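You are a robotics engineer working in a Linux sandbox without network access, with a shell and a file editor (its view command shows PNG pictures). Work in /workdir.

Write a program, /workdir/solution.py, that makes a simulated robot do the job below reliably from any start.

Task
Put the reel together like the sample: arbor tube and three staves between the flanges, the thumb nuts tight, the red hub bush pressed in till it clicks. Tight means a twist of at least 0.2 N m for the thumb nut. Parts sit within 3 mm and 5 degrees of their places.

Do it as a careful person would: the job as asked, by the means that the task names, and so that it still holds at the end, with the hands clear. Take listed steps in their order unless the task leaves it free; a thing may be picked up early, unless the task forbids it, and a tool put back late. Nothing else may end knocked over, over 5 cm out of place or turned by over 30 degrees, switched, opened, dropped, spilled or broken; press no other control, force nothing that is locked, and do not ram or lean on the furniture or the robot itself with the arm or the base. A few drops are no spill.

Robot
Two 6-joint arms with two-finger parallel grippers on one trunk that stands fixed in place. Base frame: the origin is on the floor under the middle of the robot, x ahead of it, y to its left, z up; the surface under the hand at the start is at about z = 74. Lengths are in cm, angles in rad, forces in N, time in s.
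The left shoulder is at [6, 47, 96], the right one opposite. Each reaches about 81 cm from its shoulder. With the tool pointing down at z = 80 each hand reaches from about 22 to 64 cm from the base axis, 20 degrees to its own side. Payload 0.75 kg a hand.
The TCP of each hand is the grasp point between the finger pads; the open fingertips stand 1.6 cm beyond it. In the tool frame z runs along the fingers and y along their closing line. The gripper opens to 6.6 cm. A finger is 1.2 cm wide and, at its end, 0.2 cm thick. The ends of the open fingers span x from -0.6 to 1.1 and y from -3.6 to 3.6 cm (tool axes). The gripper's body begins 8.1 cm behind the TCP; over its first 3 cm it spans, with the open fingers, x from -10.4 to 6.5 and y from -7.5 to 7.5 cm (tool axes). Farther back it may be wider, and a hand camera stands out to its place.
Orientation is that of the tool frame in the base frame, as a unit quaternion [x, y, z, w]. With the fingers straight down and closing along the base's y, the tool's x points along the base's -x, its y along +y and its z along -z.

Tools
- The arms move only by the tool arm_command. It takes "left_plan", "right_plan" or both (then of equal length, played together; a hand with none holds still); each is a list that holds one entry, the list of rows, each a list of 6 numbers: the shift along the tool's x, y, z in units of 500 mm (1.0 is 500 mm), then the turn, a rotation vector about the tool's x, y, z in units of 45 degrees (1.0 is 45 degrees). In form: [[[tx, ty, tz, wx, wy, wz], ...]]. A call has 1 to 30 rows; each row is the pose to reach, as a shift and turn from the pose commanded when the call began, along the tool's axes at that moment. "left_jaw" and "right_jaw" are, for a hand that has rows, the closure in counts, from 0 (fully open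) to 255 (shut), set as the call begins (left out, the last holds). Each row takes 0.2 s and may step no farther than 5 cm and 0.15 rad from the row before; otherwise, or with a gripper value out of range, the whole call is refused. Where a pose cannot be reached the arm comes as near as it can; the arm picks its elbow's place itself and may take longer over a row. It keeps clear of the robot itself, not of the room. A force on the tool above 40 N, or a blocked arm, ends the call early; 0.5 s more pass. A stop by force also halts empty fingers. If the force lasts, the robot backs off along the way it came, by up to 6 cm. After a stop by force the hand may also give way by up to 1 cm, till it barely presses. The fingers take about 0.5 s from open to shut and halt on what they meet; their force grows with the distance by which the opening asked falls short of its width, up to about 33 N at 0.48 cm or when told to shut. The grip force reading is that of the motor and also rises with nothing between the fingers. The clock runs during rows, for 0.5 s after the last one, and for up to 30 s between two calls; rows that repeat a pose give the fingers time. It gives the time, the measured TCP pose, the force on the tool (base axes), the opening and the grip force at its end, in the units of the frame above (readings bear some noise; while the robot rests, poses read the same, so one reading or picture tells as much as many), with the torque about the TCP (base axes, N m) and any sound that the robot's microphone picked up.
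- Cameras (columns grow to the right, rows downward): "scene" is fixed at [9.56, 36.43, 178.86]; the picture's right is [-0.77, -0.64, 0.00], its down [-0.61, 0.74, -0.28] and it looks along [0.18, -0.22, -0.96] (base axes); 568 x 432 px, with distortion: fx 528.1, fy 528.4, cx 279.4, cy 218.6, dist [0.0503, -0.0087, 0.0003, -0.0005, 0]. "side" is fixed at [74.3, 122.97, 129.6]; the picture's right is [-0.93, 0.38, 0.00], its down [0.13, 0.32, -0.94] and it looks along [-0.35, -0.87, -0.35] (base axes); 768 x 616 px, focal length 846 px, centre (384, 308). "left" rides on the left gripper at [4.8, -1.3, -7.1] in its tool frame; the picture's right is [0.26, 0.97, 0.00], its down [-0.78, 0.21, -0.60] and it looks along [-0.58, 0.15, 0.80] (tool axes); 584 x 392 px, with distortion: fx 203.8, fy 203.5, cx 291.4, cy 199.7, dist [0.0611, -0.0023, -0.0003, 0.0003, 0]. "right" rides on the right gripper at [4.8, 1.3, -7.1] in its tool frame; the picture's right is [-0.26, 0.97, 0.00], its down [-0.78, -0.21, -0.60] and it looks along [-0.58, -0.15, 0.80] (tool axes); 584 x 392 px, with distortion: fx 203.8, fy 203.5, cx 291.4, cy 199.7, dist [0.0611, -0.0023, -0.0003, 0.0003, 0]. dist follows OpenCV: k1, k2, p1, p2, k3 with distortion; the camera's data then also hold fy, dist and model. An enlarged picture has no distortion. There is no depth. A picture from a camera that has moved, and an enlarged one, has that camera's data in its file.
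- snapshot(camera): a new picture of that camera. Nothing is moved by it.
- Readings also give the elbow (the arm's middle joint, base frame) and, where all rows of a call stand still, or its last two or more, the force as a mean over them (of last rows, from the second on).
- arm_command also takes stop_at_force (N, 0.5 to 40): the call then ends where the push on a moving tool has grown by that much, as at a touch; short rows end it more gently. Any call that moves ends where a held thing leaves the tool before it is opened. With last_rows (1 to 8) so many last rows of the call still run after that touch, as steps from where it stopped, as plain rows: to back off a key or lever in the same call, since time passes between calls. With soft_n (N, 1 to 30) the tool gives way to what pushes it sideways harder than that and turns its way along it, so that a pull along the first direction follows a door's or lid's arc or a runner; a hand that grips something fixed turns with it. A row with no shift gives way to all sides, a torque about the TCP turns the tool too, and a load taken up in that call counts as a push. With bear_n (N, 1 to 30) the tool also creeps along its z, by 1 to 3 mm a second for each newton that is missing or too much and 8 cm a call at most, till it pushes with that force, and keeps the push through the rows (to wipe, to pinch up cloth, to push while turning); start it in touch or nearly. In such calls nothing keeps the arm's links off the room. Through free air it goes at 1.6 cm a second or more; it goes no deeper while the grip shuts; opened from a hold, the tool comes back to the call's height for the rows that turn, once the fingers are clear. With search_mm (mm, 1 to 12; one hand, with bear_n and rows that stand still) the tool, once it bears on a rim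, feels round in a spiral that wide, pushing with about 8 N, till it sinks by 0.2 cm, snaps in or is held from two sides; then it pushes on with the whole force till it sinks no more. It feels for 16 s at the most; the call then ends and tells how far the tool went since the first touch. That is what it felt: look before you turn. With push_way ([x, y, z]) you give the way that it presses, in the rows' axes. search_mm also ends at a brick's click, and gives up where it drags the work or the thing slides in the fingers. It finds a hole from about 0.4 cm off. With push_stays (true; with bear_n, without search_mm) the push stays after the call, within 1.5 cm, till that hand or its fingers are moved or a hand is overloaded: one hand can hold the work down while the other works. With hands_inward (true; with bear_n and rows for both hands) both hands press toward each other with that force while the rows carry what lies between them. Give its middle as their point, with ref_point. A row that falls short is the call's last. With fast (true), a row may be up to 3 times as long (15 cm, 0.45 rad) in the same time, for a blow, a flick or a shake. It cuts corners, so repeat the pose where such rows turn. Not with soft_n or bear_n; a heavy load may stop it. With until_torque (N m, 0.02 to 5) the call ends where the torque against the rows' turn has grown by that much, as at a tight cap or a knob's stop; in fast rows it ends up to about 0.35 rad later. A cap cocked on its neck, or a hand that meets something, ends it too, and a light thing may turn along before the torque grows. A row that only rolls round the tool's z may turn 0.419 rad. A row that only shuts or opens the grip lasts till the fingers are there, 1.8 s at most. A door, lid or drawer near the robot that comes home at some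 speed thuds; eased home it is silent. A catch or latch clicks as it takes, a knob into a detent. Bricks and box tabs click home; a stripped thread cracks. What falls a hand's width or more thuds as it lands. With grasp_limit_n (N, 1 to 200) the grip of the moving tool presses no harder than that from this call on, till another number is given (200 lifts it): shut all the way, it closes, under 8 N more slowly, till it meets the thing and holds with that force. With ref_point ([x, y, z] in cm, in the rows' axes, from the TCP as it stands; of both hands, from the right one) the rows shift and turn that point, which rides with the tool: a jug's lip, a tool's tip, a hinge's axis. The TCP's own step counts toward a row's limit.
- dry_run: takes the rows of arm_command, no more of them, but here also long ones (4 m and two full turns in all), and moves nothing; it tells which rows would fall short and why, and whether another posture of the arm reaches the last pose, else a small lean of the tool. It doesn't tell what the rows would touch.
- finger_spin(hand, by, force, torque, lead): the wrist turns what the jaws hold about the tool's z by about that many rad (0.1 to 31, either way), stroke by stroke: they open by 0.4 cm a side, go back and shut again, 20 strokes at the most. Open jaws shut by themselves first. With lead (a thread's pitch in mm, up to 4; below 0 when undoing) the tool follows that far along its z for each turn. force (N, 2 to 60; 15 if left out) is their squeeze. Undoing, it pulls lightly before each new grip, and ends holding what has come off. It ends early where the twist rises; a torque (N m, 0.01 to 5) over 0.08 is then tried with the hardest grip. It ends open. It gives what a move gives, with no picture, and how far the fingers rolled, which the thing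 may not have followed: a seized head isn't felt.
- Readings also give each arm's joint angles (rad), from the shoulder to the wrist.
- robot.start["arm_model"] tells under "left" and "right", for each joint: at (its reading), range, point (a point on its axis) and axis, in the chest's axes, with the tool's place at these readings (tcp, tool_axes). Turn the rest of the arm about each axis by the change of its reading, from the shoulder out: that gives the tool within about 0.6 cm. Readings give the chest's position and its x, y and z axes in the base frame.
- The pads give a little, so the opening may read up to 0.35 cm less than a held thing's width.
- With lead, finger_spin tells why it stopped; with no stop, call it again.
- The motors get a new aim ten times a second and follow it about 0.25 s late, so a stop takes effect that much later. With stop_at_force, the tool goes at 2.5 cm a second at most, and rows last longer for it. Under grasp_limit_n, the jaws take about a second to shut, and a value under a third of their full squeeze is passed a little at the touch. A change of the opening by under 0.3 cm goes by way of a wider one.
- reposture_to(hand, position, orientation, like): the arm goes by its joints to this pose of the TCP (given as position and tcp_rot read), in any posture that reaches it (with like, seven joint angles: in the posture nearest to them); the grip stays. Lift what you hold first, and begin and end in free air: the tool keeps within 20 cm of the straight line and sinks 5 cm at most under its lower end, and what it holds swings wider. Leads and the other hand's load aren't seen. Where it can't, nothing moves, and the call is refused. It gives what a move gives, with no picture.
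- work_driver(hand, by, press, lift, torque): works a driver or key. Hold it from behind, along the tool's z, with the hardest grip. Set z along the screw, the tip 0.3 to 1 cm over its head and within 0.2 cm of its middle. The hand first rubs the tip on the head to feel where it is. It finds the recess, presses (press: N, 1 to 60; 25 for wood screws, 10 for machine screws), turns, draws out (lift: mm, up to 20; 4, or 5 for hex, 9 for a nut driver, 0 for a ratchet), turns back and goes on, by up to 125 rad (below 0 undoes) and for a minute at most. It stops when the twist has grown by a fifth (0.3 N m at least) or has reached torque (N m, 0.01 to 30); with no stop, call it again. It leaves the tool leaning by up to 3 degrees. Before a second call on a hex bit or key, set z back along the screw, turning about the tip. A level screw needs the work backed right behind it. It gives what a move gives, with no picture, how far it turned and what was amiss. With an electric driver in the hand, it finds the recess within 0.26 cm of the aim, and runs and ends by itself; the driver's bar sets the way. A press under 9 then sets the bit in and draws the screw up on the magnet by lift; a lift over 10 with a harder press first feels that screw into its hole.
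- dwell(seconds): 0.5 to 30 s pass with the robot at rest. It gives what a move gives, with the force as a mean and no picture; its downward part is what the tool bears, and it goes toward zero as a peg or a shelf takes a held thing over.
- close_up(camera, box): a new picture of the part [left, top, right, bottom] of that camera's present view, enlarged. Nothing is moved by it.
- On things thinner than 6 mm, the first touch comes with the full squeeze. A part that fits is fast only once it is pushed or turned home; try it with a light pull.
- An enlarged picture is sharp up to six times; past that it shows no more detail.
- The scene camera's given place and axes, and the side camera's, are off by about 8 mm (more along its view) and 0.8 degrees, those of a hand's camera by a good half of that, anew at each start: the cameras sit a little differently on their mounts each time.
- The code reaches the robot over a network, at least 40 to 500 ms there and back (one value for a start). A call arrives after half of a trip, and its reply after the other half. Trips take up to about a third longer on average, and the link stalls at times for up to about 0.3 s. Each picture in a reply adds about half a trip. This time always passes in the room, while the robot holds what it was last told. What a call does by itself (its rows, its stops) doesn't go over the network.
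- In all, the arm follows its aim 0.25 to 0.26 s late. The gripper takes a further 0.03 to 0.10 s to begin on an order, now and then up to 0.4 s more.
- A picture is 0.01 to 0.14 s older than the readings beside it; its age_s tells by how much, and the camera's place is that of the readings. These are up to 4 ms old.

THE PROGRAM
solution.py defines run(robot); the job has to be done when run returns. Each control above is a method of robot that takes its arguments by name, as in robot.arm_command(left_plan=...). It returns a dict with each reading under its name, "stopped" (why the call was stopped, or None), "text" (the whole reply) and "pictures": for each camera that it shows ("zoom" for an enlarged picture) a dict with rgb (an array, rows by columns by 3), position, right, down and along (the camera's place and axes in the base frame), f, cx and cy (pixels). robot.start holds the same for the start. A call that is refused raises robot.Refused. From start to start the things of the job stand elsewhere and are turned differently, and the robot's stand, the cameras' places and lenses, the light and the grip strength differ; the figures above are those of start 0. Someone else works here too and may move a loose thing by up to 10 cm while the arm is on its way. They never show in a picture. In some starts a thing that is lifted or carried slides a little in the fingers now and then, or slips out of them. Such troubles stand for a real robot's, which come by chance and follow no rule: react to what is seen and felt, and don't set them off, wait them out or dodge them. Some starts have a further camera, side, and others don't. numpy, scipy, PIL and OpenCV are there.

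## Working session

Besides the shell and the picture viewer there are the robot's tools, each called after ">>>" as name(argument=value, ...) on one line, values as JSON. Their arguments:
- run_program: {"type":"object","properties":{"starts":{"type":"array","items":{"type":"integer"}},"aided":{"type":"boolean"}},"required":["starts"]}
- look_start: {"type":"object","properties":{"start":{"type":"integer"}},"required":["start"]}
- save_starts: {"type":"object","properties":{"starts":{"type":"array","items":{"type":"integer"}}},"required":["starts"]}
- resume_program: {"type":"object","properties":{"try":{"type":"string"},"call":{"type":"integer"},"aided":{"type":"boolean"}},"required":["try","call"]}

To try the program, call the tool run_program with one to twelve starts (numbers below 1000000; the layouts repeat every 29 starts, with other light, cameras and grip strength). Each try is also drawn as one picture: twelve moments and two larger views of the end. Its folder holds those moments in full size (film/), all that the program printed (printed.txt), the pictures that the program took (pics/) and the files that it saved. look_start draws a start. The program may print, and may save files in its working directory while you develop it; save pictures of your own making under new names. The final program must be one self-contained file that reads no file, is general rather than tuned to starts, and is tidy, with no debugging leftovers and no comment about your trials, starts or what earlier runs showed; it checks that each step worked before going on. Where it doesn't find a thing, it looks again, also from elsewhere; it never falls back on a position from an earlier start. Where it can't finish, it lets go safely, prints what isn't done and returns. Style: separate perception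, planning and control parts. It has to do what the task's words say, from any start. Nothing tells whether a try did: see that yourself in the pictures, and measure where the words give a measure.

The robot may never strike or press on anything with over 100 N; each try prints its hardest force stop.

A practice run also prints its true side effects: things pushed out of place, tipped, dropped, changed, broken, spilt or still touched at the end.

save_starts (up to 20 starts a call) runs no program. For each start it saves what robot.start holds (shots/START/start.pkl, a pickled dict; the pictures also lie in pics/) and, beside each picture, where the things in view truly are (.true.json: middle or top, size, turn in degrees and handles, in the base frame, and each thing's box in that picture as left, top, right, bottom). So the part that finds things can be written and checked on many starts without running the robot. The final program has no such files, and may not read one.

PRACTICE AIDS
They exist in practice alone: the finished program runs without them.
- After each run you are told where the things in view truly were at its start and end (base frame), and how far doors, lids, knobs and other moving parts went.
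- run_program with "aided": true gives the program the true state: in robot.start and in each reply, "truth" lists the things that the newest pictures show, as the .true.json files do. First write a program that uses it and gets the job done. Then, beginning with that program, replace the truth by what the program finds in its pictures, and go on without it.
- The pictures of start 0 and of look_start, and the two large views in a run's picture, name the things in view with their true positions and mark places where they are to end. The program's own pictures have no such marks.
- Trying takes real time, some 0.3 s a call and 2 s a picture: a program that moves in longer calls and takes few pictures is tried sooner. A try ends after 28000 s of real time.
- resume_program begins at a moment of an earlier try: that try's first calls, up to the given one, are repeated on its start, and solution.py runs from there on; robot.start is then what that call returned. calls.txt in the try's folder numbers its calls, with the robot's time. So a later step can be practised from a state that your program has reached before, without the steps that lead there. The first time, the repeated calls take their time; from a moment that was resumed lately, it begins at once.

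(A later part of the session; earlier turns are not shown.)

>>> run_program(starts=[346,348,349,350,351,352,353,354,355,356,357,358])

```text
start 346: the program ran to its end; ended at 1421 s after 705 calls; force stops 0; side effects: none; picture: runs/060_start346/film.png
truly, at the start (base frame, cm): lower reel flange middle [43.8, 5.2, 78.6], turned -81.0 degrees; arbor tube middle [47.7, -11.5, 77.6], turned 72.0 degrees; upper reel flange middle [45.0, 37.0, 75.3], turned -47.0 degrees; barrel stave middle [62.6, -12.5, 77.0], turned -80.0 degrees; barrel stave middle [57.4, -20.1, 77.0], turned -92.0 degrees; barrel stave middle [50.2, -30.7, 77.0], turned -93.0 degrees; hub bush middle [35.8, 21.6, 75.2], turned -103.0 degrees; thumb nut middle [39.5, -16.9, 75.2], turned -108.0 degrees; thumb nut middle [40.0, -23.9, 75.2], turned -55.0 degrees; thumb nut middle [41.3, -35.7, 75.2], turned -121.0 degrees
truly, at the end (base frame, cm): lower reel flange middle [37.4, -8.7, 78.6], turned -92.0 degrees; arbor tube middle [37.4, -8.8, 78.0], turned 71.0 degrees; upper reel flange middle [37.4, -8.8, 82.1], turned -92.0 degrees; barrel stave middle [35.1, -4.7, 77.9], turned 119.0 degrees; barrel stave middle [35.0, -12.6, 77.9], turned -122.0 degrees; barrel stave middle [41.9, -8.8, 77.9], turned -3.0 degrees; hub bush middle [37.4, -8.8, 83.3], turned -151.0 degrees; thumb nut middle [42.4, -8.9, 83.0], turned 174.0 degrees; thumb nut middle [34.7, -13.0, 83.0], turned -61.0 degrees; thumb nut middle [35.0, -4.3, 83.0], turned -122.0 degrees
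Trouble: the upper flange is not where it was
The reel is put together.

start 348: the program ran to its end; ended at 1271 s after 638 calls; force stops 0; side effects: none; picture: runs/060_start348/film.png
truly, at the start (base frame, cm): lower reel flange middle [41.3, 9.5, 78.6], turned -82.0 degrees; arbor tube middle [23.6, -10.0, 77.6], turned -43.0 degrees; upper reel flange middle [36.0, 42.6, 75.3], turned -92.0 degrees; barrel stave middle [54.3, -7.7, 77.0], turned -85.0 degrees; barrel stave middle [40.8, -16.0, 77.0], turned -103.0 degrees; barrel stave middle [40.9, -27.2, 77.0], turned -45.0 degrees; hub bush middle [25.5, 25.8, 75.2], turned -106.0 degrees; thumb nut middle [31.5, -6.7, 75.2], turned -93.0 degrees; thumb nut middle [30.6, -13.1, 75.2], turned 64.0 degrees; thumb nut middle [30.6, -21.9, 75.2], turned -120.0 degrees
truly, at the end (base frame, cm): lower reel flange middle [28.4, -2.0, 78.6], turned -89.0 degrees; arbor tube middle [28.4, -2.0, 78.1], turned 4.0 degrees; upper reel flange middle [28.5, -2.0, 82.1], turned 151.0 degrees; barrel stave middle [26.1, 2.0, 77.9], turned 121.0 degrees; barrel stave middle [26.2, -5.9, 77.9], turned -117.0 degrees; barrel stave middle [33.1, -1.8, 77.9], turned 2.0 degrees; hub bush middle [28.5, -2.0, 83.3], turned -149.0 degrees; thumb nut middle [25.8, 2.3, 83.0], turned -105.0 degrees; thumb nut middle [26.0, -6.3, 83.0], turned -8.0 degrees; thumb nut middle [33.4, -1.8, 83.0], turned -148.0 degrees
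Trouble: the stave is not where it was
The reel is put together.

start 349: the program ran to its end; ended at 1405 s after 713 calls; force stops 0; side effects: none; picture: runs/060_start349/film.png
truly, at the start (base frame, cm): lower reel flange middle [51.9, 11.0, 78.6], turned -96.0 degrees; arbor tube middle [32.7, -6.4, 77.6], turned -22.0 degrees; upper reel flange middle [48.6, 36.2, 75.3], turned -99.0 degrees; barrel stave middle [52.5, -9.6, 77.0], turned -160.0 degrees; barrel stave middle [58.4, -21.1, 77.0], turned -74.0 degrees; barrel stave middle [63.0, -31.0, 77.0], turned -84.0 degrees; hub bush middle [35.2, 14.9, 75.2], turned -124.0 degrees; thumb nut middle [43.8, -15.4, 75.2], turned -96.0 degrees; thumb nut middle [40.5, -20.4, 75.2], turned -96.0 degrees; thumb nut middle [34.8, -25.9, 75.2], turned -84.0 degrees
truly, at the end (base frame, cm): lower reel flange middle [34.1, -4.6, 78.6], turned -103.0 degrees; arbor tube middle [34.0, -4.7, 78.0], turned -27.0 degrees; upper reel flange middle [34.1, -4.6, 82.1], turned -103.0 degrees; barrel stave middle [32.7, -0.2, 77.9], turned 107.0 degrees; barrel stave middle [38.6, -5.6, 77.9], turned -13.0 degrees; barrel stave middle [31.0, -8.0, 77.9], turned -133.0 degrees; hub bush middle [34.1, -4.6, 83.3], turned -137.0 degrees; thumb nut middle [38.9, -5.7, 83.0], turned 178.0 degrees; thumb nut middle [30.7, -8.3, 83.0], turned -103.0 degrees; thumb nut middle [32.6, 0.2, 83.0], turned -78.0 degrees
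Trouble: a move stopped in row 9 (right hand): the held thing left the tool; the commanded pose is now the measured one
The reel is put together.

start 350: the program ran to its end; ended at 1258 s after 623 calls; force stops 0; side effects: none; picture: runs/060_start350/film.png
truly, at the start (base frame, cm): lower reel flange middle [48.3, 4.8, 78.6], turned -88.0 degrees; arbor tube middle [33.5, -12.7, 77.6], turned -127.0 degrees; upper reel flange middle [46.5, 32.6, 75.3], turned -79.0 degrees; barrel stave middle [53.3, -12.5, 77.0], turned -106.0 degrees; barrel stave middle [59.2, -21.4, 77.0], turned -86.0 degrees; barrel stave middle [47.3, -32.2, 77.0], turned -70.0 degrees; hub bush middle [28.7, 17.3, 75.2], turned -70.0 degrees; thumb nut middle [38.4, -24.0, 75.2], turned -80.0 degrees; thumb nut middle [39.4, -16.9, 75.2], turned -21.0 degrees; thumb nut middle [28.5, -30.9, 75.2], turned -69.0 degrees
truly, at the end (base frame, cm): lower reel flange middle [29.2, -8.6, 78.6], turned -97.0 degrees; arbor tube middle [29.2, -8.6, 78.0], turned -117.0 degrees; upper reel flange middle [29.2, -8.6, 82.1], turned -97.0 degrees; barrel stave middle [26.4, -12.3, 77.9], turned -127.0 degrees; barrel stave middle [27.4, -4.4, 77.9], turned 112.0 degrees; barrel stave middle [33.7, -9.1, 77.9], turned -8.0 degrees; hub bush middle [29.2, -8.6, 83.3], turned -92.0 degrees; thumb nut middle [27.3, -4.0, 83.0], turned -89.0 degrees; thumb nut middle [26.2, -12.6, 83.0], turned -136.0 degrees; thumb nut middle [34.2, -9.2, 83.0], turned -98.0 degrees
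The reel is put together.

start 351: the program ran to its end; ended at 565 s after 327 calls; force stops 0; side effects: none; picture: runs/060_start351/film.png
truly, at the start (base frame, cm): lower reel flange middle [53.5, 1.4, 78.6], turned -104.0 degrees; arbor tube middle [45.8, -16.2, 77.6], turned -71.0 degrees; upper reel flange middle [49.5, 32.7, 75.3], turned -83.0 degrees; barrel stave middle [66.8, -18.3, 77.0], turned -92.0 degrees; barrel stave middle [50.9, -24.5, 77.0], turned -116.0 degrees; barrel stave middle [46.4, -32.2, 77.0], turned -95.0 degrees; hub bush middle [37.0, 8.9, 75.2], turned -90.0 degrees; thumb nut middle [36.2, -9.9, 75.2], turned 173.0 degrees; thumb nut middle [39.2, -26.9, 75.2], turned -31.0 degrees; thumb nut middle [38.6, -37.7, 75.2], turned -139.0 degrees
truly, at the end (base frame, cm): lower reel flange middle [43.2, -9.4, 78.6], turned -109.0 degrees; arbor tube middle [43.2, -9.4, 78.1], turned -91.0 degrees; upper reel flange middle [49.5, 32.7, 75.3], turned -83.0 degrees; barrel stave middle [73.7, -14.8, 75.6], turned 132.0 degrees; barrel stave middle [39.8, -12.4, 77.9], turned -139.0 degrees; barrel stave middle [47.5, -10.9, 77.9], turned -19.0 degrees; hub bush middle [37.0, 8.9, 75.2], turned -90.0 degrees; thumb nut middle [47.8, -47.3, 75.3], turned 30.0 degrees; thumb nut middle [39.2, -26.9, 75.2], turned -31.0 degrees; thumb nut middle [38.6, -37.7, 75.2], turned -139.0 degrees
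Trouble: a move stopped in row 9 (right hand): the held thing left the tool; the commanded pose is now the measured one
Trouble: the thumb nut lies otherwise than it seemed
Trouble: a move stopped in row 9 (right hand): the held thing left the tool; the commanded pose is now the measured one
Trouble: the stave cannot be reached
Trouble: the stave cannot be reached
Trouble: the stave cannot be reached
Trouble: the stave cannot be reached
Trouble: the stave cannot be reached
Trouble: the stave cannot be reached
Trouble: the stave cannot be reached
Trouble: the stave cannot be reached
Trouble: the stave cannot be reached
Not done: fit the stave, fit the upper flange, fit the thumb nut, fit the thumb nut, fit the thumb nut, fit the hub bush.

start 352: the program ran to its end; ended at 1337 s after 714 calls; force stops 0; side effects: none; picture: runs/060_start352/film.png
truly, at the start (base frame, cm): lower reel flange middle [51.6, 13.4, 78.6], turned -90.0 degrees; arbor tube middle [34.4, -4.0, 77.6], turned -120.0 degrees; upper reel flange middle [55.7, 36.9, 75.3], turned -78.0 degrees; barrel stave middle [58.8, -4.6, 77.0], turned 24.0 degrees; barrel stave middle [47.6, -4.1, 77.0], turned -91.0 degrees; barrel stave middle [52.1, -13.8, 77.0], turned -97.0 degrees; hub bush middle [36.8, 19.7, 75.2], turned -85.0 degrees; thumb nut middle [34.7, -14.0, 75.2], turned 80.0 degrees; thumb nut middle [40.7, -10.9, 75.2], turned -78.0 degrees; thumb nut middle [48.3, -31.5, 75.2], turned -59.0 degrees
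truly, at the end (base frame, cm): lower reel flange middle [36.2, -5.9, 78.6], turned -91.0 degrees; arbor tube middle [36.1, -5.9, 78.0], turned -136.0 degrees; upper reel flange middle [36.1, -5.9, 82.1], turned -91.0 degrees; barrel stave middle [33.9, -2.0, 77.9], turned 119.0 degrees; barrel stave middle [40.8, -6.0, 77.9], turned -1.0 degrees; barrel stave middle [33.8, -9.9, 77.9], turned -122.0 degrees; hub bush middle [36.1, -5.9, 83.3], turned -102.0 degrees; thumb nut middle [33.6, -10.2, 83.0], turned 33.0 degrees; thumb nut middle [33.7, -1.6, 83.0], turned -79.0 degrees; thumb nut middle [41.2, -6.0, 83.0], turned -65.0 degrees
Trouble: the stave is not where it was
The reel is put together.

start 353: the program ran to its end; ended at 1367 s after 640 calls; force stops 0; side effects: none; picture: runs/060_start353/film.png
truly, at the start (base frame, cm): lower reel flange middle [53.8, 2.6, 78.6], turned -92.0 degrees; arbor tube middle [53.8, -19.6, 77.6], turned 179.0 degrees; upper reel flange middle [60.2, 26.7, 75.3], turned -78.0 degrees; barrel stave middle [65.4, -16.5, 77.0], turned 35.0 degrees; barrel stave middle [53.7, -27.0, 77.0], turned -82.0 degrees; barrel stave middle [67.0, -31.9, 77.0], turned -114.0 degrees; hub bush middle [42.8, 18.3, 75.2], turned -91.0 degrees; thumb nut middle [42.1, -23.1, 75.2], turned -94.0 degrees; thumb nut middle [35.9, -23.4, 75.2], turned 68.0 degrees; thumb nut middle [55.1, -40.1, 75.2], turned 1.0 degrees
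truly, at the end (base frame, cm): lower reel flange middle [39.7, -11.6, 78.6], turned -102.0 degrees; arbor tube middle [39.7, -11.5, 78.0], turned -164.0 degrees; upper reel flange middle [39.7, -11.5, 82.1], turned -103.0 degrees; barrel stave middle [38.3, -7.1, 77.9], turned 108.0 degrees; barrel stave middle [44.1, -12.6, 77.9], turned -13.0 degrees; barrel stave middle [36.6, -14.9, 77.9], turned -132.0 degrees; hub bush middle [39.7, -11.5, 83.3], turned -73.0 degrees; thumb nut middle [36.3, -15.3, 83.0], turned -166.0 degrees; thumb nut middle [38.2, -6.8, 83.0], turned 165.0 degrees; thumb nut middle [44.6, -12.6, 83.0], turned -10.0 degrees
Trouble: the stave is not where it was
The reel is put together.

start 354: the program ran to its end; ended at 1292 s after 633 calls; force stops 0; side effects: none; picture: runs/060_start354/film.png
truly, at the start (base frame, cm): lower reel flange middle [51.2, -1.5, 78.6], turned -77.0 degrees; arbor tube middle [40.1, -22.9, 77.6], turned -80.0 degrees; upper reel flange middle [48.1, 28.0, 75.3], turned -42.0 degrees; barrel stave middle [62.9, -19.5, 77.0], turned -100.0 degrees; barrel stave middle [54.8, -25.6, 77.0], turned -86.0 degrees; barrel stave middle [57.9, -33.2, 77.0], turned -105.0 degrees; hub bush middle [31.2, 12.2, 75.2], turned -104.0 degrees; thumb nut middle [33.1, -30.5, 75.2], turned -75.0 degrees; thumb nut middle [42.0, -33.0, 75.2], turned -93.0 degrees; thumb nut middle [31.9, -35.7, 75.2], turned -124.0 degrees
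truly, at the end (base frame, cm): lower reel flange middle [39.6, -10.9, 78.6], turned -97.0 degrees; arbor tube middle [39.5, -10.9, 78.0], turned -56.0 degrees; upper reel flange middle [39.6, -10.9, 82.1], turned -97.0 degrees; barrel stave middle [37.8, -6.6, 77.9], turned 113.0 degrees; barrel stave middle [44.1, -11.5, 77.9], turned -7.0 degrees; barrel stave middle [36.8, -14.5, 77.9], turned -127.0 degrees; hub bush middle [39.6, -10.9, 83.3], turned -82.0 degrees; thumb nut middle [44.6, -11.5, 83.0], turned -98.0 degrees; thumb nut middle [36.6, -14.9, 83.0], turned -83.0 degrees; thumb nut middle [37.6, -6.3, 83.0], turned -155.0 degrees
The reel is put together.

start 355: the program ran to its end; ended at 1264 s after 635 calls; force stops 0; side effects: none; picture: runs/060_start355/film.png
truly, at the start (base frame, cm): lower reel flange middle [51.2, 3.5, 78.6], turned -78.0 degrees; arbor tube middle [37.7, -16.1, 77.6], turned -65.0 degrees; upper reel flange middle [54.5, 32.6, 75.3], turned -79.0 degrees; barrel stave middle [48.0, -16.7, 77.0], turned -68.0 degrees; barrel stave middle [59.5, -25.7, 77.0], turned -85.0 degrees; barrel stave middle [45.4, -37.2, 77.0], turned -114.0 degrees; hub bush middle [33.2, 6.2, 75.2], turned -68.0 degrees; thumb nut middle [38.0, -24.6, 75.2], turned -118.0 degrees; thumb nut middle [38.8, -29.5, 75.2], turned -177.0 degrees; thumb nut middle [43.6, -27.6, 75.2], turned -85.0 degrees
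truly, at the end (base frame, cm): lower reel flange middle [37.9, -11.0, 78.6], turned -102.0 degrees; arbor tube middle [37.9, -11.0, 78.0], turned -45.0 degrees; upper reel flange middle [37.9, -11.0, 82.1], turned -102.0 degrees; barrel stave middle [42.4, -11.9, 77.9], turned -12.0 degrees; barrel stave middle [36.5, -6.7, 77.9], turned 108.0 degrees; barrel stave middle [34.8, -14.5, 77.9], turned -132.0 degrees; hub bush middle [37.9, -11.0, 83.3], turned -50.0 degrees; thumb nut middle [36.3, -6.3, 83.0], turned 170.0 degrees; thumb nut middle [42.8, -12.1, 83.0], turned 158.0 degrees; thumb nut middle [34.5, -14.8, 83.0], turned -86.0 degrees
The reel is put together.

start 356: the program ran to its end; ended at 1432 s after 687 calls; force stops 0; side effects: none; picture: runs/060_start356/film.png
truly, at the start (base frame, cm): lower reel flange middle [49.4, -2.5, 78.6], turned -90.0 degrees; arbor tube middle [31.4, -16.5, 77.6], turned 106.0 degrees; upper reel flange middle [46.4, 28.6, 75.3], turned -48.0 degrees; barrel stave middle [44.8, -21.3, 77.0], turned -108.0 degrees; barrel stave middle [60.1, -18.5, 77.0], turned -86.0 degrees; barrel stave middle [57.9, -37.8, 77.0], turned 123.0 degrees; hub bush middle [32.0, 1.1, 75.2], turned -102.0 degrees; thumb nut middle [44.3, -30.7, 75.2], turned -4.0 degrees; thumb nut middle [36.6, -31.3, 75.2], turned -70.0 degrees; thumb nut middle [38.3, -37.0, 75.2], turned 19.0 degrees
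truly, at the end (base frame, cm): lower reel flange middle [41.3, -10.7, 78.6], turned -96.0 degrees; arbor tube middle [41.3, -10.6, 78.0], turned 101.0 degrees; upper reel flange middle [41.3, -10.7, 82.1], turned -96.0 degrees; barrel stave middle [39.5, -6.5, 77.9], turned 114.0 degrees; barrel stave middle [45.9, -11.1, 77.9], turned -7.0 degrees; barrel stave middle [38.6, -14.4, 77.9], turned -126.0 degrees; hub bush middle [41.3, -10.7, 83.3], turned -138.0 degrees; thumb nut middle [39.3, -6.2, 83.0], turned -24.0 degrees; thumb nut middle [38.4, -14.8, 83.0], turned -90.0 degrees; thumb nut middle [46.3, -11.2, 83.0], turned -48.0 degrees
The reel is put together.

start 357: the program ran to its end; ended at 1185 s after 621 calls; force stops 0; side effects: none; picture: runs/060_start357/film.png
truly, at the start (base frame, cm): lower reel flange middle [52.1, -6.6, 78.6], turned -108.0 degrees; arbor tube middle [34.1, -15.2, 77.6], turned -112.0 degrees; upper reel flange middle [49.8, 22.1, 75.3], turned -107.0 degrees; barrel stave middle [59.7, -27.5, 77.0], turned -88.0 degrees; barrel stave middle [59.5, -35.1, 77.0], turned -84.0 degrees; barrel stave middle [51.7, -50.3, 77.0], turned -12.0 degrees; hub bush middle [34.3, 3.1, 75.2], turned -117.0 degrees; thumb nut middle [37.3, -29.0, 75.2], turned -85.0 degrees; thumb nut middle [44.0, -30.2, 75.2], turned -73.0 degrees; thumb nut middle [39.6, -46.4, 75.2], turned -103.0 degrees
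truly, at the end (base frame, cm): lower reel flange middle [38.5, -13.5, 78.6], turned -130.0 degrees; arbor tube middle [38.5, -13.5, 78.0], turned -128.0 degrees; upper reel flange middle [38.5, -13.5, 82.1], turned -129.0 degrees; barrel stave middle [39.2, -8.9, 77.9], turned 80.0 degrees; barrel stave middle [34.2, -15.1, 77.9], turned -160.0 degrees; barrel stave middle [42.0, -16.4, 77.9], turned -39.0 degrees; hub bush middle [38.5, -13.5, 83.3], turned -142.0 degrees; thumb nut middle [39.3, -8.6, 83.0], turned -153.0 degrees; thumb nut middle [33.8, -15.2, 83.0], turned -99.0 degrees; thumb nut middle [42.3, -16.7, 83.0], turned -115.0 degrees
The reel is put together.

start 358: the program ran to its end; ended at 1227 s after 583 calls; force stops 0; side effects: none; picture: runs/060_start358/film.png
truly, at the start (base frame, cm): lower reel flange middle [53.3, -4.1, 78.6], turned -159.0 degrees; arbor tube middle [40.0, -25.5, 77.6], turned -87.0 degrees; upper reel flange middle [51.8, 27.0, 75.3], turned -48.0 degrees; barrel stave middle [49.7, -22.9, 77.0], turned -108.0 degrees; barrel stave middle [65.6, -28.3, 77.0], turned -137.0 degrees; barrel stave middle [57.9, -42.0, 77.0], turned -120.0 degrees; hub bush middle [31.5, 14.4, 75.2], turned -103.0 degrees; thumb nut middle [42.7, -33.6, 75.2], turned -97.0 degrees; thumb nut middle [34.5, -26.3, 75.2], turned -100.0 degrees; thumb nut middle [41.9, -40.1, 75.2], turned -55.0 degrees
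truly, at the end (base frame, cm): lower reel flange middle [36.3, -9.3, 78.6], turned -152.0 degrees; arbor tube middle [36.2, -9.3, 78.0], turned -74.0 degrees; upper reel flange middle [36.3, -9.3, 82.1], turned -32.0 degrees; barrel stave middle [38.4, -13.3, 77.9], turned -63.0 degrees; barrel stave middle [31.7, -9.0, 77.9], turned 177.0 degrees; barrel stave middle [38.7, -5.4, 77.9], turned 58.0 degrees; hub bush middle [36.3, -9.3, 83.3], turned -150.0 degrees; thumb nut middle [31.3, -9.1, 83.0], turned -96.0 degrees; thumb nut middle [39.0, -5.1, 83.0], turned -121.0 degrees; thumb nut middle [38.6, -13.7, 83.0], turned -76.0 degrees
The reel is put together.
```

View /workdir/runs/060_start351/film.png

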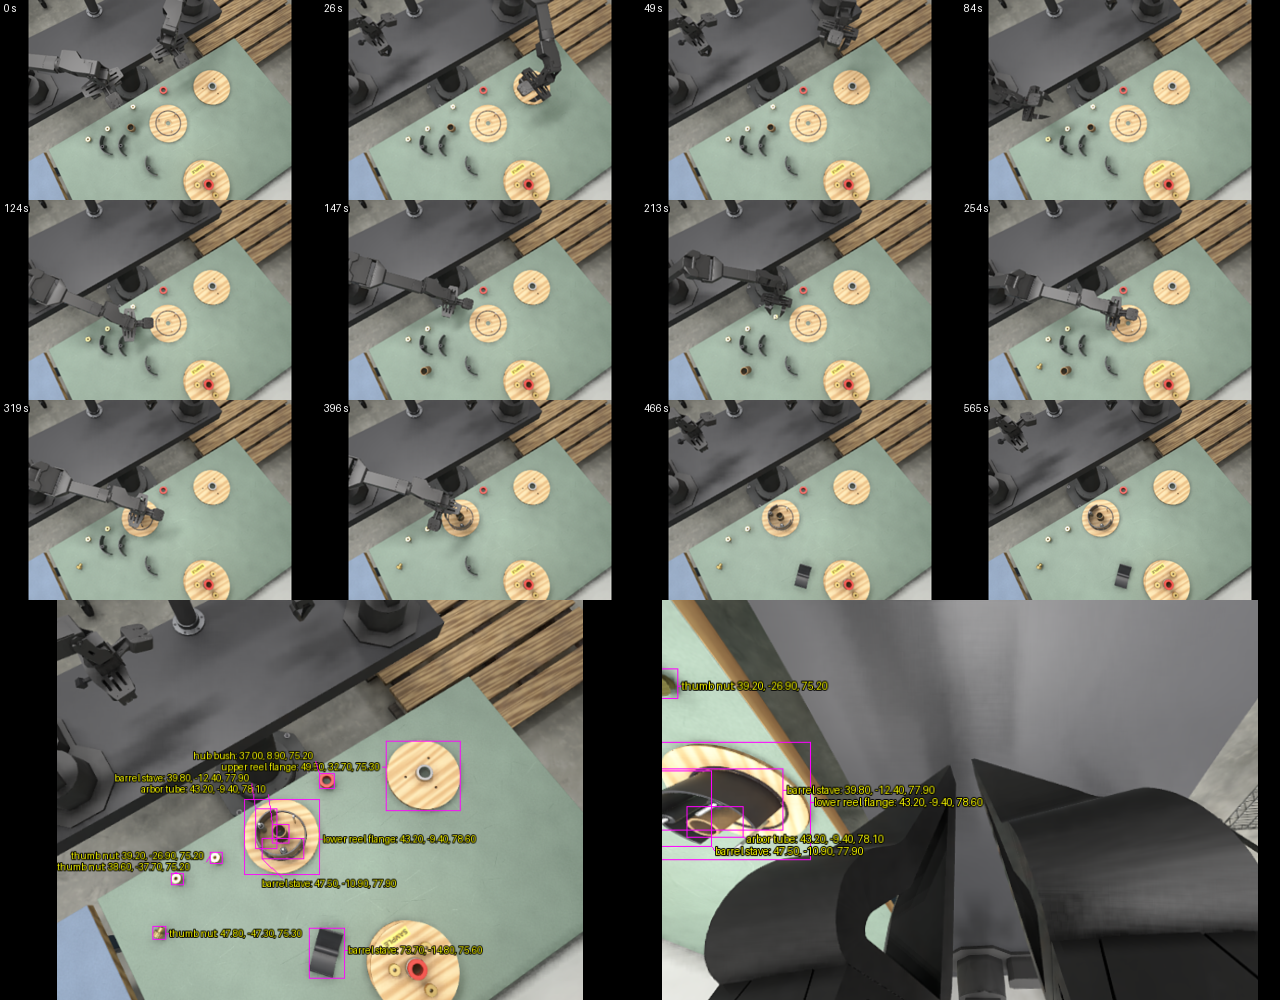

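```bash
cd /workdir && sed -n 644,838p solution.py; sed -n 1402,1660p solution.py
```

```text
# ======================================================================
# Model of the arms and hands
# ======================================================================

JOINTS = [0, 1, 3, 4, 5, 6]
FULL_OPENING = 6.6
REACH_MARGIN = 1.3
SHOULDER = (6.0, 47.0)
FARTHEST = 88.0
POINTING_DOWN = np.diag([-1.0, 1.0, -1.0])
PINCH = np.array([0.3, 0.0, 1.3])
TIPS = np.array([0.0, 0.0, 1.58])

# One finger in the tool frame, with y counted from its pad.
FINGER_OUTLINE = np.array([(1.23, 1.1, -0.5), (0.81, 0.156, 1.62), (0.825, 0, 1.575), (-0.16, 0, 1.55),
                           (-2.19, 0.57, -4)])
FINGER_WEDGE = np.array([(0.82, 0, 1.58), (0.82, 0.16, 1.58), (-0.17, 0, 1.58), (-0.17, 0.16, 1.58),
                         (2, 0.6, -4.5), (2, 2.85, -4.5), (-2.4, 0.6, -4.5), (-2.4, 2.85, -4.5)])
FINGER_ROOT = np.array([(x, y, z) for y in (0.55, 2.95) for x, z in (
    (1.6, -3), (2.35, -3.9), (2.75, -4.4), (2.85, -5), (2.5, -6.4), (-2.4, -4.5), (-3.4, -7.3), (-3, -9.5))])
HAND_BODY = np.array([(x, y, -8.1) for x in np.linspace(-10.4, 6.5, 8) for y in np.linspace(-7.5, 7.5, 7)]
                     + [(x, y, z) for x, z in ((4, -6.3), (6, -7), (-14, -11)) for y in (-2.5, 0, 2.5)])
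CAMERA_BACK = np.array([(6, -2.5, -8), (6, 2.5, -8)])
LINE_OF_SIGHT = np.linspace(PINCH, (4.8, 0, -7.1), 9)[2:]
# The upper front edge of the robot's stand, in x and z.
STAND_EDGE = (16.0, 82.0)


class Trouble(Exception):
    """A step did not work out."""


class Misjudged(Trouble):
    """A part lies otherwise than was thought; its pose has been put right, but the plan is void."""


def both_fingers(points, opening):
    return [(points + [0, opening / 2, 0]) * [1, side, 1] for side in (1, -1)]


@functools.cache
def finger_points(opening):
    tip, base = FINGER_WEDGE[:4], FINGER_WEDGE[4:]
    corners = np.concatenate([tip + (base - tip) * share for share in np.linspace(0, 1, 9)])
    return np.concatenate(both_fingers(np.r_[corners, (corners[1::4] + corners[3::4]) / 2, FINGER_ROOT], opening))


def hand_points(opening):
    """Points on the outside of the hand, in the tool frame."""
    return np.r_[finger_points(opening), HAND_BODY]


def from_stand(tool):
    """How much farther the hand is from the robot's stand than the robot keeps it."""
    def distance(points):
        return np.linalg.norm(np.maximum(apply(tool, points)[:, ::2] - STAND_EDGE, 0), axis=1).min()

    return min(distance(np.r_[finger_points(FULL_OPENING), CAMERA_BACK]) - 2.6, distance(HAND_BODY) - 0.7)


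def tool_pose(point, azimuth, lean=0.0, held_at=PINCH):
    """The tool over a point, with its camera facing the azimuth and its fingers leaning that way."""
    turn = rot(UP * azimuth) @ rot((0, -lean, 0)) @ POINTING_DOWN
    return pose(point - turn @ held_at, turn)


def azimuth_of(tool):
    return bearing(np.cross(tool[:3, 1], UP))


class Fingers:
    """The outline of both fingers as their own camera sees it."""

    middle = np.zeros(3)

    def __init__(self, opening):
        self.outlines = both_fingers(FINGER_OUTLINE, opening)

    def edges(self, eye, spacing):
        rows = []
        for outline in self.outlines:
            for start, end in zip(outline, outline[1:]):
                away = unit(np.cross(end - start, start - eye))
                away *= np.sign(away @ (start - outline.mean(0)))
                count = int(norm(np.cross(end - start, unit(start - eye))) / spacing)
                rows += [np.r_[start + (end - start) * (k + 0.5) / count, unit(end - start), away, 1, 1, 0, BLACK, 0]
                         for k in range(count)]
        return np.array(rows)

    def hides(self, eye, points):
        return np.zeros(len(points), bool)


class Linkage:
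    """Kinematics of one arm: the model that the robot gives, with offsets of its joints and its base."""

    def __init__(self, model, chest):
        self.at, self.limits = np.array(model["at"])[JOINTS], np.array(model["range"])[JOINTS]
        self.points = apply(chest, np.array(model["point"])[JOINTS])
        self.axes = unit(np.array(model["axis"])[JOINTS] @ chest[:3, :3].T)
        self.tool = chest @ pose(model["tcp"], squared_up(np.array(model["tool_axes"]).T))
        self.offsets, self.base = np.zeros(6), np.zeros(3)
        self.tried = []
        self.shoulder = self.points[1]
        self.stretch = norm(self.points[2] - self.points[1]) + norm(self.points[4] - self.points[2])
        self.hand_length = norm(self.tool[:3, 3] - self.points[4])

    def frames(self, joints):
        """The tool's pose, and a point on and the direction of each joint's axis."""
        turn, shift = np.eye(3), self.base
        points, axes = np.empty((6, 3)), np.empty((6, 3))
        for i, angle in enumerate(joints + self.offsets - self.at):
            points[i], axes[i] = turn @ self.points[i] + shift, turn @ self.axes[i]
            turn = turn @ rot(self.axes[i] * angle)
            shift = points[i] - turn @ self.points[i]
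        return pose(shift, turn) @ self.tool, points, axes

    def forward(self, joints):
        return self.frames(joints)[0]

    def jacobian(self, joints, point=(0, 0, 0)):
        tool, points, axes = self.frames(joints)
        return tool, np.r_[np.cross(axes, apply(tool, point) - points).T, axes.T]

    def to_wrist(self, tool):
        return tool[:3, 3] - self.hand_length * tool[:3, 2] - self.shoulder - self.base

    def slack(self, tool):
        """How much farther the wrist could well be from the shoulder."""
        return self.stretch - REACH_MARGIN - norm(self.to_wrist(tool))

    def drawn_in(self, tool):
        """The pose, moved level toward the shoulder as far as is needed to reach it."""
        wrist = self.to_wrist(tool)
        allowed = math.sqrt((self.stretch - REACH_MARGIN + 0.4) ** 2 - wrist[2] ** 2)
        return shifted(tool, -heading(bearing(wrist)) * max(norm(wrist[:2]) - allowed, 0))

    def rough_posture(self, tool):
        """A first guess of the joint readings for a pose, with the elbow up."""
        wrist = self.to_wrist(tool)
        waist = bearing(wrist)
        elbow = 2 * math.acos(min(norm(wrist) / self.stretch, 1)) + 0.2
        shoulder = math.atan2(norm(wrist[:2]), wrist[2]) - elbow / 2
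        joints = np.array([np.sign(self.axes[0, 2]) * waist, shoulder, elbow, 0, 0, 0])
        straight, _, axes = self.frames(joints)
        senses = np.sign(np.diag(axes[3:] @ straight[:3, [2, 1, 2]]))
        (_, _, x), (_, _, y), (u, v, z) = straight[:3, :3].T @ tool[:3, :3]
        bend = senses[1]
        joints[3:] = senses * (bearing((bend * x, bend * y)), bend * math.atan2(math.hypot(x, y), z),
                               bearing((-bend * u, bend * v)))
        return joints

    def inverse(self, goal, seed=None):
        """The joint readings for a pose."""
        joints = self.rough_posture(goal) if seed is None else seed.copy()
        for _ in range(40):
            tool, jacobian = self.jacobian(joints)
            step = np.linalg.solve(jacobian.T @ jacobian + 1e-6 * np.eye(6), jacobian.T @ gap(goal, tool))
            joints += step * min(1, 0.3 / max(np.abs(step).max(), 1e-9))
            if np.abs(step).max() < 1e-3:
                if self.allows(joints, 0.03):
                    return joints
                break
        raise Trouble("a pose is out of reach")

    def allows(self, joints, margin):
        return bool(np.all((joints > self.limits[:, 0] + margin) & (joints < self.limits[:, 1] - margin)))

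    def strain(self, tool):
        """0 for a pose with room to spare, 1 near a limit or with the wrist almost straight, infinite out of reach."""
        if self.slack(tool) < 0:
            return math.inf
        try:
            joints = self.inverse(tool)
        except Trouble:
            return math.inf
        folded = norm(self.to_wrist(tool)) < 36 and abs(joints[5]) > 1.9
        if folded or from_stand(shifted(self.forward(joints - self.offsets), -self.base)) < 0:
            return math.inf
        if self.allows(joints, 0.2) and joints[4] > 0.35:
            return 0.0
        if self.slack(tool) < 7 and self.allows(joints, [0.2, 0.06, 0.2, 0.2, 0.2, 0.2]) and joints[4] > 0.16:
            return 1.0
        return math.inf

    def burden(self, joints):
        """Rough torques on the joints in N m: from the arm's own weight, and from 1 N at the tool."""
        tool, points, axes = self.frames(joints)
        places = np.array([(points[1] + points[2]) / 2, points[2], points[3], points[4], points[5], tool[:3, 3]])
        levers = ((places[None] - points[:, None]) * np.cross(axes, UP)[:, None]).sum(2) / 100
        carried = np.arange(5) >= np.array([0, 0, 2, 4, 4, 5])[:, None]
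        return (levers[:, :5] * carried) @ [4, 6, 4, 2, 7], levers[:, 5]


# ======================================================================
# ======================================================================
# Planning
# ======================================================================

Hold = namedtuple("Hold", "tool width cost opening")
Transfer = namedtuple("Transfer", "hold place cost")
NO_TRANSFER = Transfer(None, None, math.inf)


def leaning(point, azimuths, width, leans, cost=0.0, held_at=PINCH, play=2.2):
    """Holds on one point of a part, from several sides and at several leans in degrees."""
    return [Hold(tool_pose(np.array(point, float), azimuth, math.radians(lean), held_at), width, cost,
                 min(width + play, FULL_OPENING)) for azimuth in azimuths for lean in leans]


def endwise(point, width, leans, cost):
    """Holds on both ends of a part, at several leans in degrees about its axis."""
    return [Hold(pose(point, rot((sense * math.pi / 2, 0, 0))) @ tool_pose(np.zeros(3), 0, math.radians(lean)),
                 width, cost, min(width + 2.2, FULL_OPENING)) for sense in (1, -1) for lean in leans]


def fitting_holds(shape):
    """Ways to hold a part for putting it on the reel, with the tool's pose in the part's frame."""
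    leans = (0, 8, 16, 24, 32)
    if shape is STAVE:
        return leaning((0.175, 0, 4.4), (-math.pi / 2, math.pi / 2), 2.05, leans + (-10,))
    if shape is UPPER:
        return leaning(UP * 1.65, np.arange(8) * math.pi / 12, 4.5, leans)
    if shape is NUT:
        return leaning(UP * 1.0, [0], 2.55, [0], held_at=PINCH * UP)
    return leaning(UP * {TUBE: 5.6, BUSH: 1.75}[shape], [0], 2 * shape.radius, leans)


def moving_holds(shape):
    """Ways to hold a part for moving it on the table or turning it over."""
    leans, all_round = range(0, 57, 8), range(-180, 180, 6)
    if shape is UPPER:
        return leaning(UP * 1.65, np.arange(8) * math.pi / 12, 4.5, leans)
    if shape is not STAVE:
        return leaning(UP * {TUBE: 5.4, NUT: 1.8, BUSH: 1.85}[shape], [0], 2 * shape.radius, all_round)
    holds = leaning((0.175, 0, 4.4), (-math.pi / 2, math.pi / 2), 2.05, leans)
    for angle in (-0.85, -0.55, 0.55, 0.85):
        on_wall = 6 * heading(angle) + (-ROD_CIRCLE, 0, 4.0)
        holds += leaning(on_wall, (angle - math.pi / 2, angle + math.pi / 2), 0.4, leans, 5.0)
    for sense, azimuth in ((1, 0), (-1, math.pi)):
        holds += leaning((-0.05, 0, 4.4), [azimuth], 1.7, sense * np.arange(36, 91, 6), 2.0, play=1.3)
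    return holds + endwise((0.45, 0, 3), 6.0, range(-140, -39, 10), 2.0)


def makeshift_holds(shape):
    """Holds for when no other will do: askew or endwise on a part far off, barely open on one that is hemmed in."""
    if shape is STAVE:
        return (leaning((0.175, 0, 4.6), (-1.97, 1.97), 2.25, (40, 48, 56), 10.0)
                + endwise((-0.2, 0, 3), 6.0, range(40, 141, 10), 10.0))
    heights = {TUBE: (3.65, 4.5, 5.4, 6.2, 6.8), NUT: (1.7,), BUSH: (1.7,), UPPER: ()}[shape]
    holds = endwise(shape.middle, shape.height, [0], 10.0) if shape is NUT else []
    return holds + [hold for height in heights
                    for hold in leaning(UP * height, [0], 2 * shape.radius, range(-180, 180, 12), 10.0, play=1.0)]


def clearance(points, parts):
    """How near points come to any of the parts as they are lowered into place."""
    near = [part for part in parts if norm(part.centre - points[0]) < part.shape.radius + 22]
    points = np.concatenate([points + height * UP for height in np.arange(0, 9, 1.4)])
    points = points[points[:, 2] < TABLE + 13]
    return min([part.shape.distance(apply(inv(part.pose), points)).min(initial=5.0) for part in near] + [5.0])


def stance_cost(linkage, tool, lift, opening, obstacles):
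    """How awkward it is to come down on a tool pose from a height; infinite where it cannot be done."""
    if tool[2, 2] > -0.5 or abs(tool[2, 1]) > 0.52:
        return math.inf
    slack = min(linkage.slack(tool), linkage.slack(raised(tool, lift)))
    lowest = min(apply(tool, HAND_BODY)[:, 2].min() - 1.2, apply(tool, finger_points(opening))[:, 2].min())
    if slack < 0 or lowest < TABLE:
        return math.inf
    room = clearance(apply(tool, hand_points(opening)), obstacles)
    if room < 0.3:
        return math.inf
    twist = wrap(azimuth_of(tool) - bearing(linkage.to_wrist(tool)))
    lean = -math.asin(tool[2, 0])
    repeats = sum(norm(gap(tool, tried) * np.repeat([1, 6], 3)) < 2 for tried in linkage.tried)
    blind = max(1.2 - clearance(apply(tool, LINE_OF_SIGHT), obstacles), 0)
    return (0.5 * twist ** 2 + 3 * max(lean, -2 * lean) + 30 * abs(tool[2, 1]) + 4 * max(2 - room, 0) + 8 * blind
            + 0.3 * max(3 - slack, 0) + 2 * max(1.5 - from_stand(tool), 0) + 1.5 * repeats + 12 * linkage.strain(tool))


def best_stance(linkage, shape, places, tool_in_part, lift, opening, obstacles):
    """Cost and part pose of the easiest way to stand over any of the places with a given hold."""
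    options = [(stance_cost(linkage, like @ tool_in_part, lift, opening, obstacles), like)
               for place in places for like in shape.like_poses(place)]
    return min(options, key=lambda option: option[0])


def plan_transfer(linkage, part, holds, places, lift, obstacles, obstacles_there):
    """The best of the holds for taking a part to one of the places; its cost is infinite if none will do."""
    best = NO_TRANSFER
    picks = [(*best_stance(linkage, part.shape, [part.pose], hold.tool, 4.0, hold.opening, obstacles), hold)
             for hold in holds]
    for cost, like, hold in sorted(picks, key=lambda pick: pick[0]):
        if hold.cost + cost < best.cost:
            opening = hold.width + 1.4
            placing, place = best_stance(linkage, part.shape, places, hold.tool, lift, opening, obstacles_there)
            if hold.cost + cost + placing < best.cost:
                same = inv(part.pose) @ like
                best = Transfer(hold._replace(tool=same @ hold.tool), place @ inv(same), hold.cost + cost + placing)
    return best


def plan_fitting(linkage, bench, part, reel, obstacles):
    """The best way to take a loose part to one of its free seats on the reel at a pose."""
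    places = [reel @ seat for seat in bench.free_seats(part.shape)]
    loose = [other for other in obstacles if other.loose and other is not bench.reel]
    return plan_transfer(linkage, part, fitting_holds(part.shape), places, ENTRY[part.shape] + 1.7, obstacles, loose)


def work_margin(right, left, reel):
    """How much reach both arms have to spare for their work on the reel at a pose."""
    tools = [tool_pose(apply(reel, rod) + UP * (ROD_TOP + 6.5), 0, held_at=PINCH * UP) for rod in RODS]
    middle = reel[:3, 3] + UP * (ROD_TOP + 3)
    slanted = tool_pose(middle, bearing(middle - left.shoulder), math.radians(30))
    return min([right.slack(tool) - 0.4 for tool in tools] + [left.slack(slanted)])


def distance_to_way(part, start, end):
    """How far a part stands from the straight way between two points on the table."""
    points, way = (apply(part.pose, part.shape.hull) - start)[:, :2], (end - start)[:2]
    shares = np.clip(points @ way / max(way @ way, 1e-6), 0, 1)
    return np.linalg.norm(points - np.outer(shares, way), axis=1).min()


def plan_work_spot(bench, right, left):
    """Where to draw the reel so that both arms can work on it, and the parts that are in the way."""
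    options, start = [], bench.reel.pose[:3, 3]
    loose = [part for part in bench.parts if part.loose]
    for x, y in itertools.product(np.arange(26, 60, 1.0), np.arange(-22, 8, 1.0)):
        place = upright(x, y, TABLE, yaw_of(bench.reel.pose))
        spot, inside = place[:3, 3], bench.from_edge((x, y))
        if inside > 6.5 and work_margin(right, left, place) > 0.4:
            blockers = [part for part in loose if distance_to_way(part, start, spot) < LOWER.radius + 0.8
                        or distance_to_way(part, spot, spot) < LOWER.radius + (3.5 if part.shape is NUT else 2.0)]
            cost = (0.2 * norm(spot - start) + 8 * len(blockers) + np.interp(inside, (6.5, 8.5, 11), (12, 2.5, 0))
                    + np.interp(work_margin(right, left, place), (0.4, 1.3, 3), (12, 1.7, 0)))
            options.append((cost, place, blockers))
    if not options:
        raise Trouble("there is no place where both arms reach the reel")
    return min(options, key=lambda option: option[0])[1:]


def plan_retreat(bench, part):
    """Where to draw the reel to make room round a part that lies close beside it, if that is so."""
    reel, loose = bench.reel.pose, [other for other in bench.parts if other.loose]
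    away = (reel[:3, 3] - part.centre) * [1, 1, 0]
    if not 0 < bench.from_reel(part) < 7:
        return None
    goals = [shifted(reel, 3 / math.cos(turn) * heading(bearing(away) + turn)) for turn in (0, 0.5, -0.5, 1, -1)]

    def in_the_way(goal):
        return sum(distance_to_way(other, goal[:3, 3], goal[:3, 3]) < LOWER.radius + 0.8 for other in loose)

    return min((goal for goal in goals if bench.from_edge(goal[:3, 3]) > 6.5), key=in_the_way, default=None)


def plan_drag(linkage, bench, shift):
    """Cost and hold for drawing the reel by a shift: on the end of a rod, or on the nut that sits there."""
    options = []
    loose = [part for part in bench.parts if part.loose]
    for rod in RODS:
        height, width = (8.5 if bench.seated(UPPER) else 7.9), 0.58
        if any(norm(nut.seat[:2, 3] - rod[:2]) < 1 for nut in bench.seated(NUT)):
            height, width = STACK_TOP + 1.8, 2.55
        leading = unit(bench.reel.pose[:3, :3] @ rod) @ unit(shift)
        for hold in leaning(rod + UP * height, np.arange(24) * math.pi / 12, width, range(0, 57, 8), play=1.6):
            tool = bench.reel.pose @ hold.tool
            cost = stance_cost(linkage, tool, 4.0, hold.opening, loose + bench.seated(UPPER))
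            if cost < math.inf:
                cost += stance_cost(linkage, shifted(tool, shift), 4.0, hold.opening, loose) - 6 * leading
            options.append((cost, hold))
    return min(options, key=lambda option: option[0])


def free_spots(bench, part, mover, user, reel_goal):
    """Clear spots on the table that one arm can bring a part to, the handiest for the arm that will use it first."""
    others = np.concatenate([apply(other.pose, other.shape.hull)[:, :2] for other in bench.all_parts(part)])
    way = np.linspace(bench.reel.pose[:2, 3], reel_goal[:2, 3], 12)
    discs = np.r_[way, [other.centre[:2] for other in bench.all_parts(part) if other.shape in (LOWER, UPPER)]]
    options = []
    for distance, angle in itertools.product(np.arange(36, 63, 2.0), np.arange(-1.6, 1.6, 0.05)):
        spot = (mover.shoulder + distance * heading(angle)) * [1, 1, 0] + UP * TABLE
        room = min(np.linalg.norm(others - spot[:2], axis=1).min(), bench.from_edge(spot),
                   np.linalg.norm(discs - spot[:2], axis=1).min() - LOWER.radius - 1.5) - part.shape.radius
        far = max(norm((spot - user.shoulder)[:2]) - 52, 0)
        wanted = 5.0 if part.standing else 10.0
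        cost = 0.03 * norm(spot - part.centre) + 0.7 * far - min(room, wanted) + 20 * max(1.5 - room, 0)
        options.append((cost, room, spot))
    spots = []
    for _, room, spot in sorted(options, key=lambda option: option[0]):
        if all(norm(spot - better) > 8 and room > 1.5 for better in spots):
            spots.append(spot)
    return spots[:5]


def cheapest(options, cost_of, spread):
    costs = [cost_of(option) for option in options]
    return [option for option, cost in zip(options, costs) if cost < min(costs) + spread]


def stages(bench, part, spot, linkage, reel):
    """Yields lists of poses in which to put a part down at a spot, the handiest first.

    It may stand ready to be fitted, lie ready to be stood up, or be about to topple onto its side.
    """
    shape, others = part.shape, bench.all_parts(part)
    yaws = bearing(spot - linkage.shoulder) + np.arange(12) * math.pi / 6
    standing = [shape.resting(spot, yaw) for yaw in (yaws if shape is STAVE else [0])]

    def raising_cost(place):
        return plan_transfer(linkage, Part(shape, place), moving_holds(shape), standing, 3.5, others, others).cost

    yield cheapest(standing, lambda place: plan_fitting(linkage, bench, Part(shape, place), reel, []).cost, 0.6)
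    yield standing
    if 90 in shape.tilts:
        yield cheapest([shape.resting(spot, yaw, 90) for yaw in yaws], raising_cost, 2.0)
        toppling = [(90, -80), (90, 80)] if shape is STAVE else [(108, 0)]
        yield [shape.resting(spot, yaw, *stance) for yaw in yaws for stance in toppling]
        yield [shape.resting(spot, yaw, tilt) for yaw in yaws for tilt in shape.tilts]


def plan_move(bench, part, mover, user, reel):
    """One move that leaves a part handier than it is."""
    obstacles = bench.all_parts(part)
    holds = [hold for hold in moving_holds(part.shape) + makeshift_holds(part.shape)
             if best_stance(mover, part.shape, [part.pose], hold.tool, 4.0, hold.opening, obstacles)[0] < math.inf]
    spots = free_spots(bench, part, mover, user, reel) if holds else []
    for stage in zip(*(stages(bench, part, spot, user, reel) for spot in spots)):
        for places in filter(None, stage):
            plan = plan_transfer(mover, part, holds, places, 3.5, obstacles, obstacles)
            if plan.hold:
                return plan
    return NO_TRANSFER


def calibration_poses(linkage, target):
    """Yields tool poses in differing postures from which the hand's camera sees a point on the table."""
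    toward, distance = bearing(target - linkage.shoulder), norm((target - linkage.shoulder)[:2])
    views = ((12, 0, 22, 0), (8, 0.25, 18, 0), (4, 0.1, 22, -0.7), (4, -0.1, 16, 0.7), (8, -0.25, 20, 0),
             (30, -0.1, 16, 0), (24, 0.1, 30, 0))
    for short, aside, height, twist in views:
        radius = min(distance, 62) - short
        point = (linkage.shoulder + radius * heading(toward + aside)) * [1, 1, 0] + UP * (TABLE + height)
        sight = target - point
        azimuth = toward + np.clip(wrap(bearing(sight) - toward) + twist, -1.5, 1.5)
        yield tool_pose(point, azimuth, np.clip(math.atan2(sight @ heading(azimuth) + 5, height + 8) - 0.4, 0, 0.7))


def watching_pose(linkage, reel):
    """A tool pose beside the reel from which the hand's camera overlooks it."""
    toward = bearing(reel[:3, 3] - linkage.shoulder)
    return tool_pose(reel[:3, 3] - 17 * heading(toward) + 15 * UP, toward + 0.2, 0.25)
```

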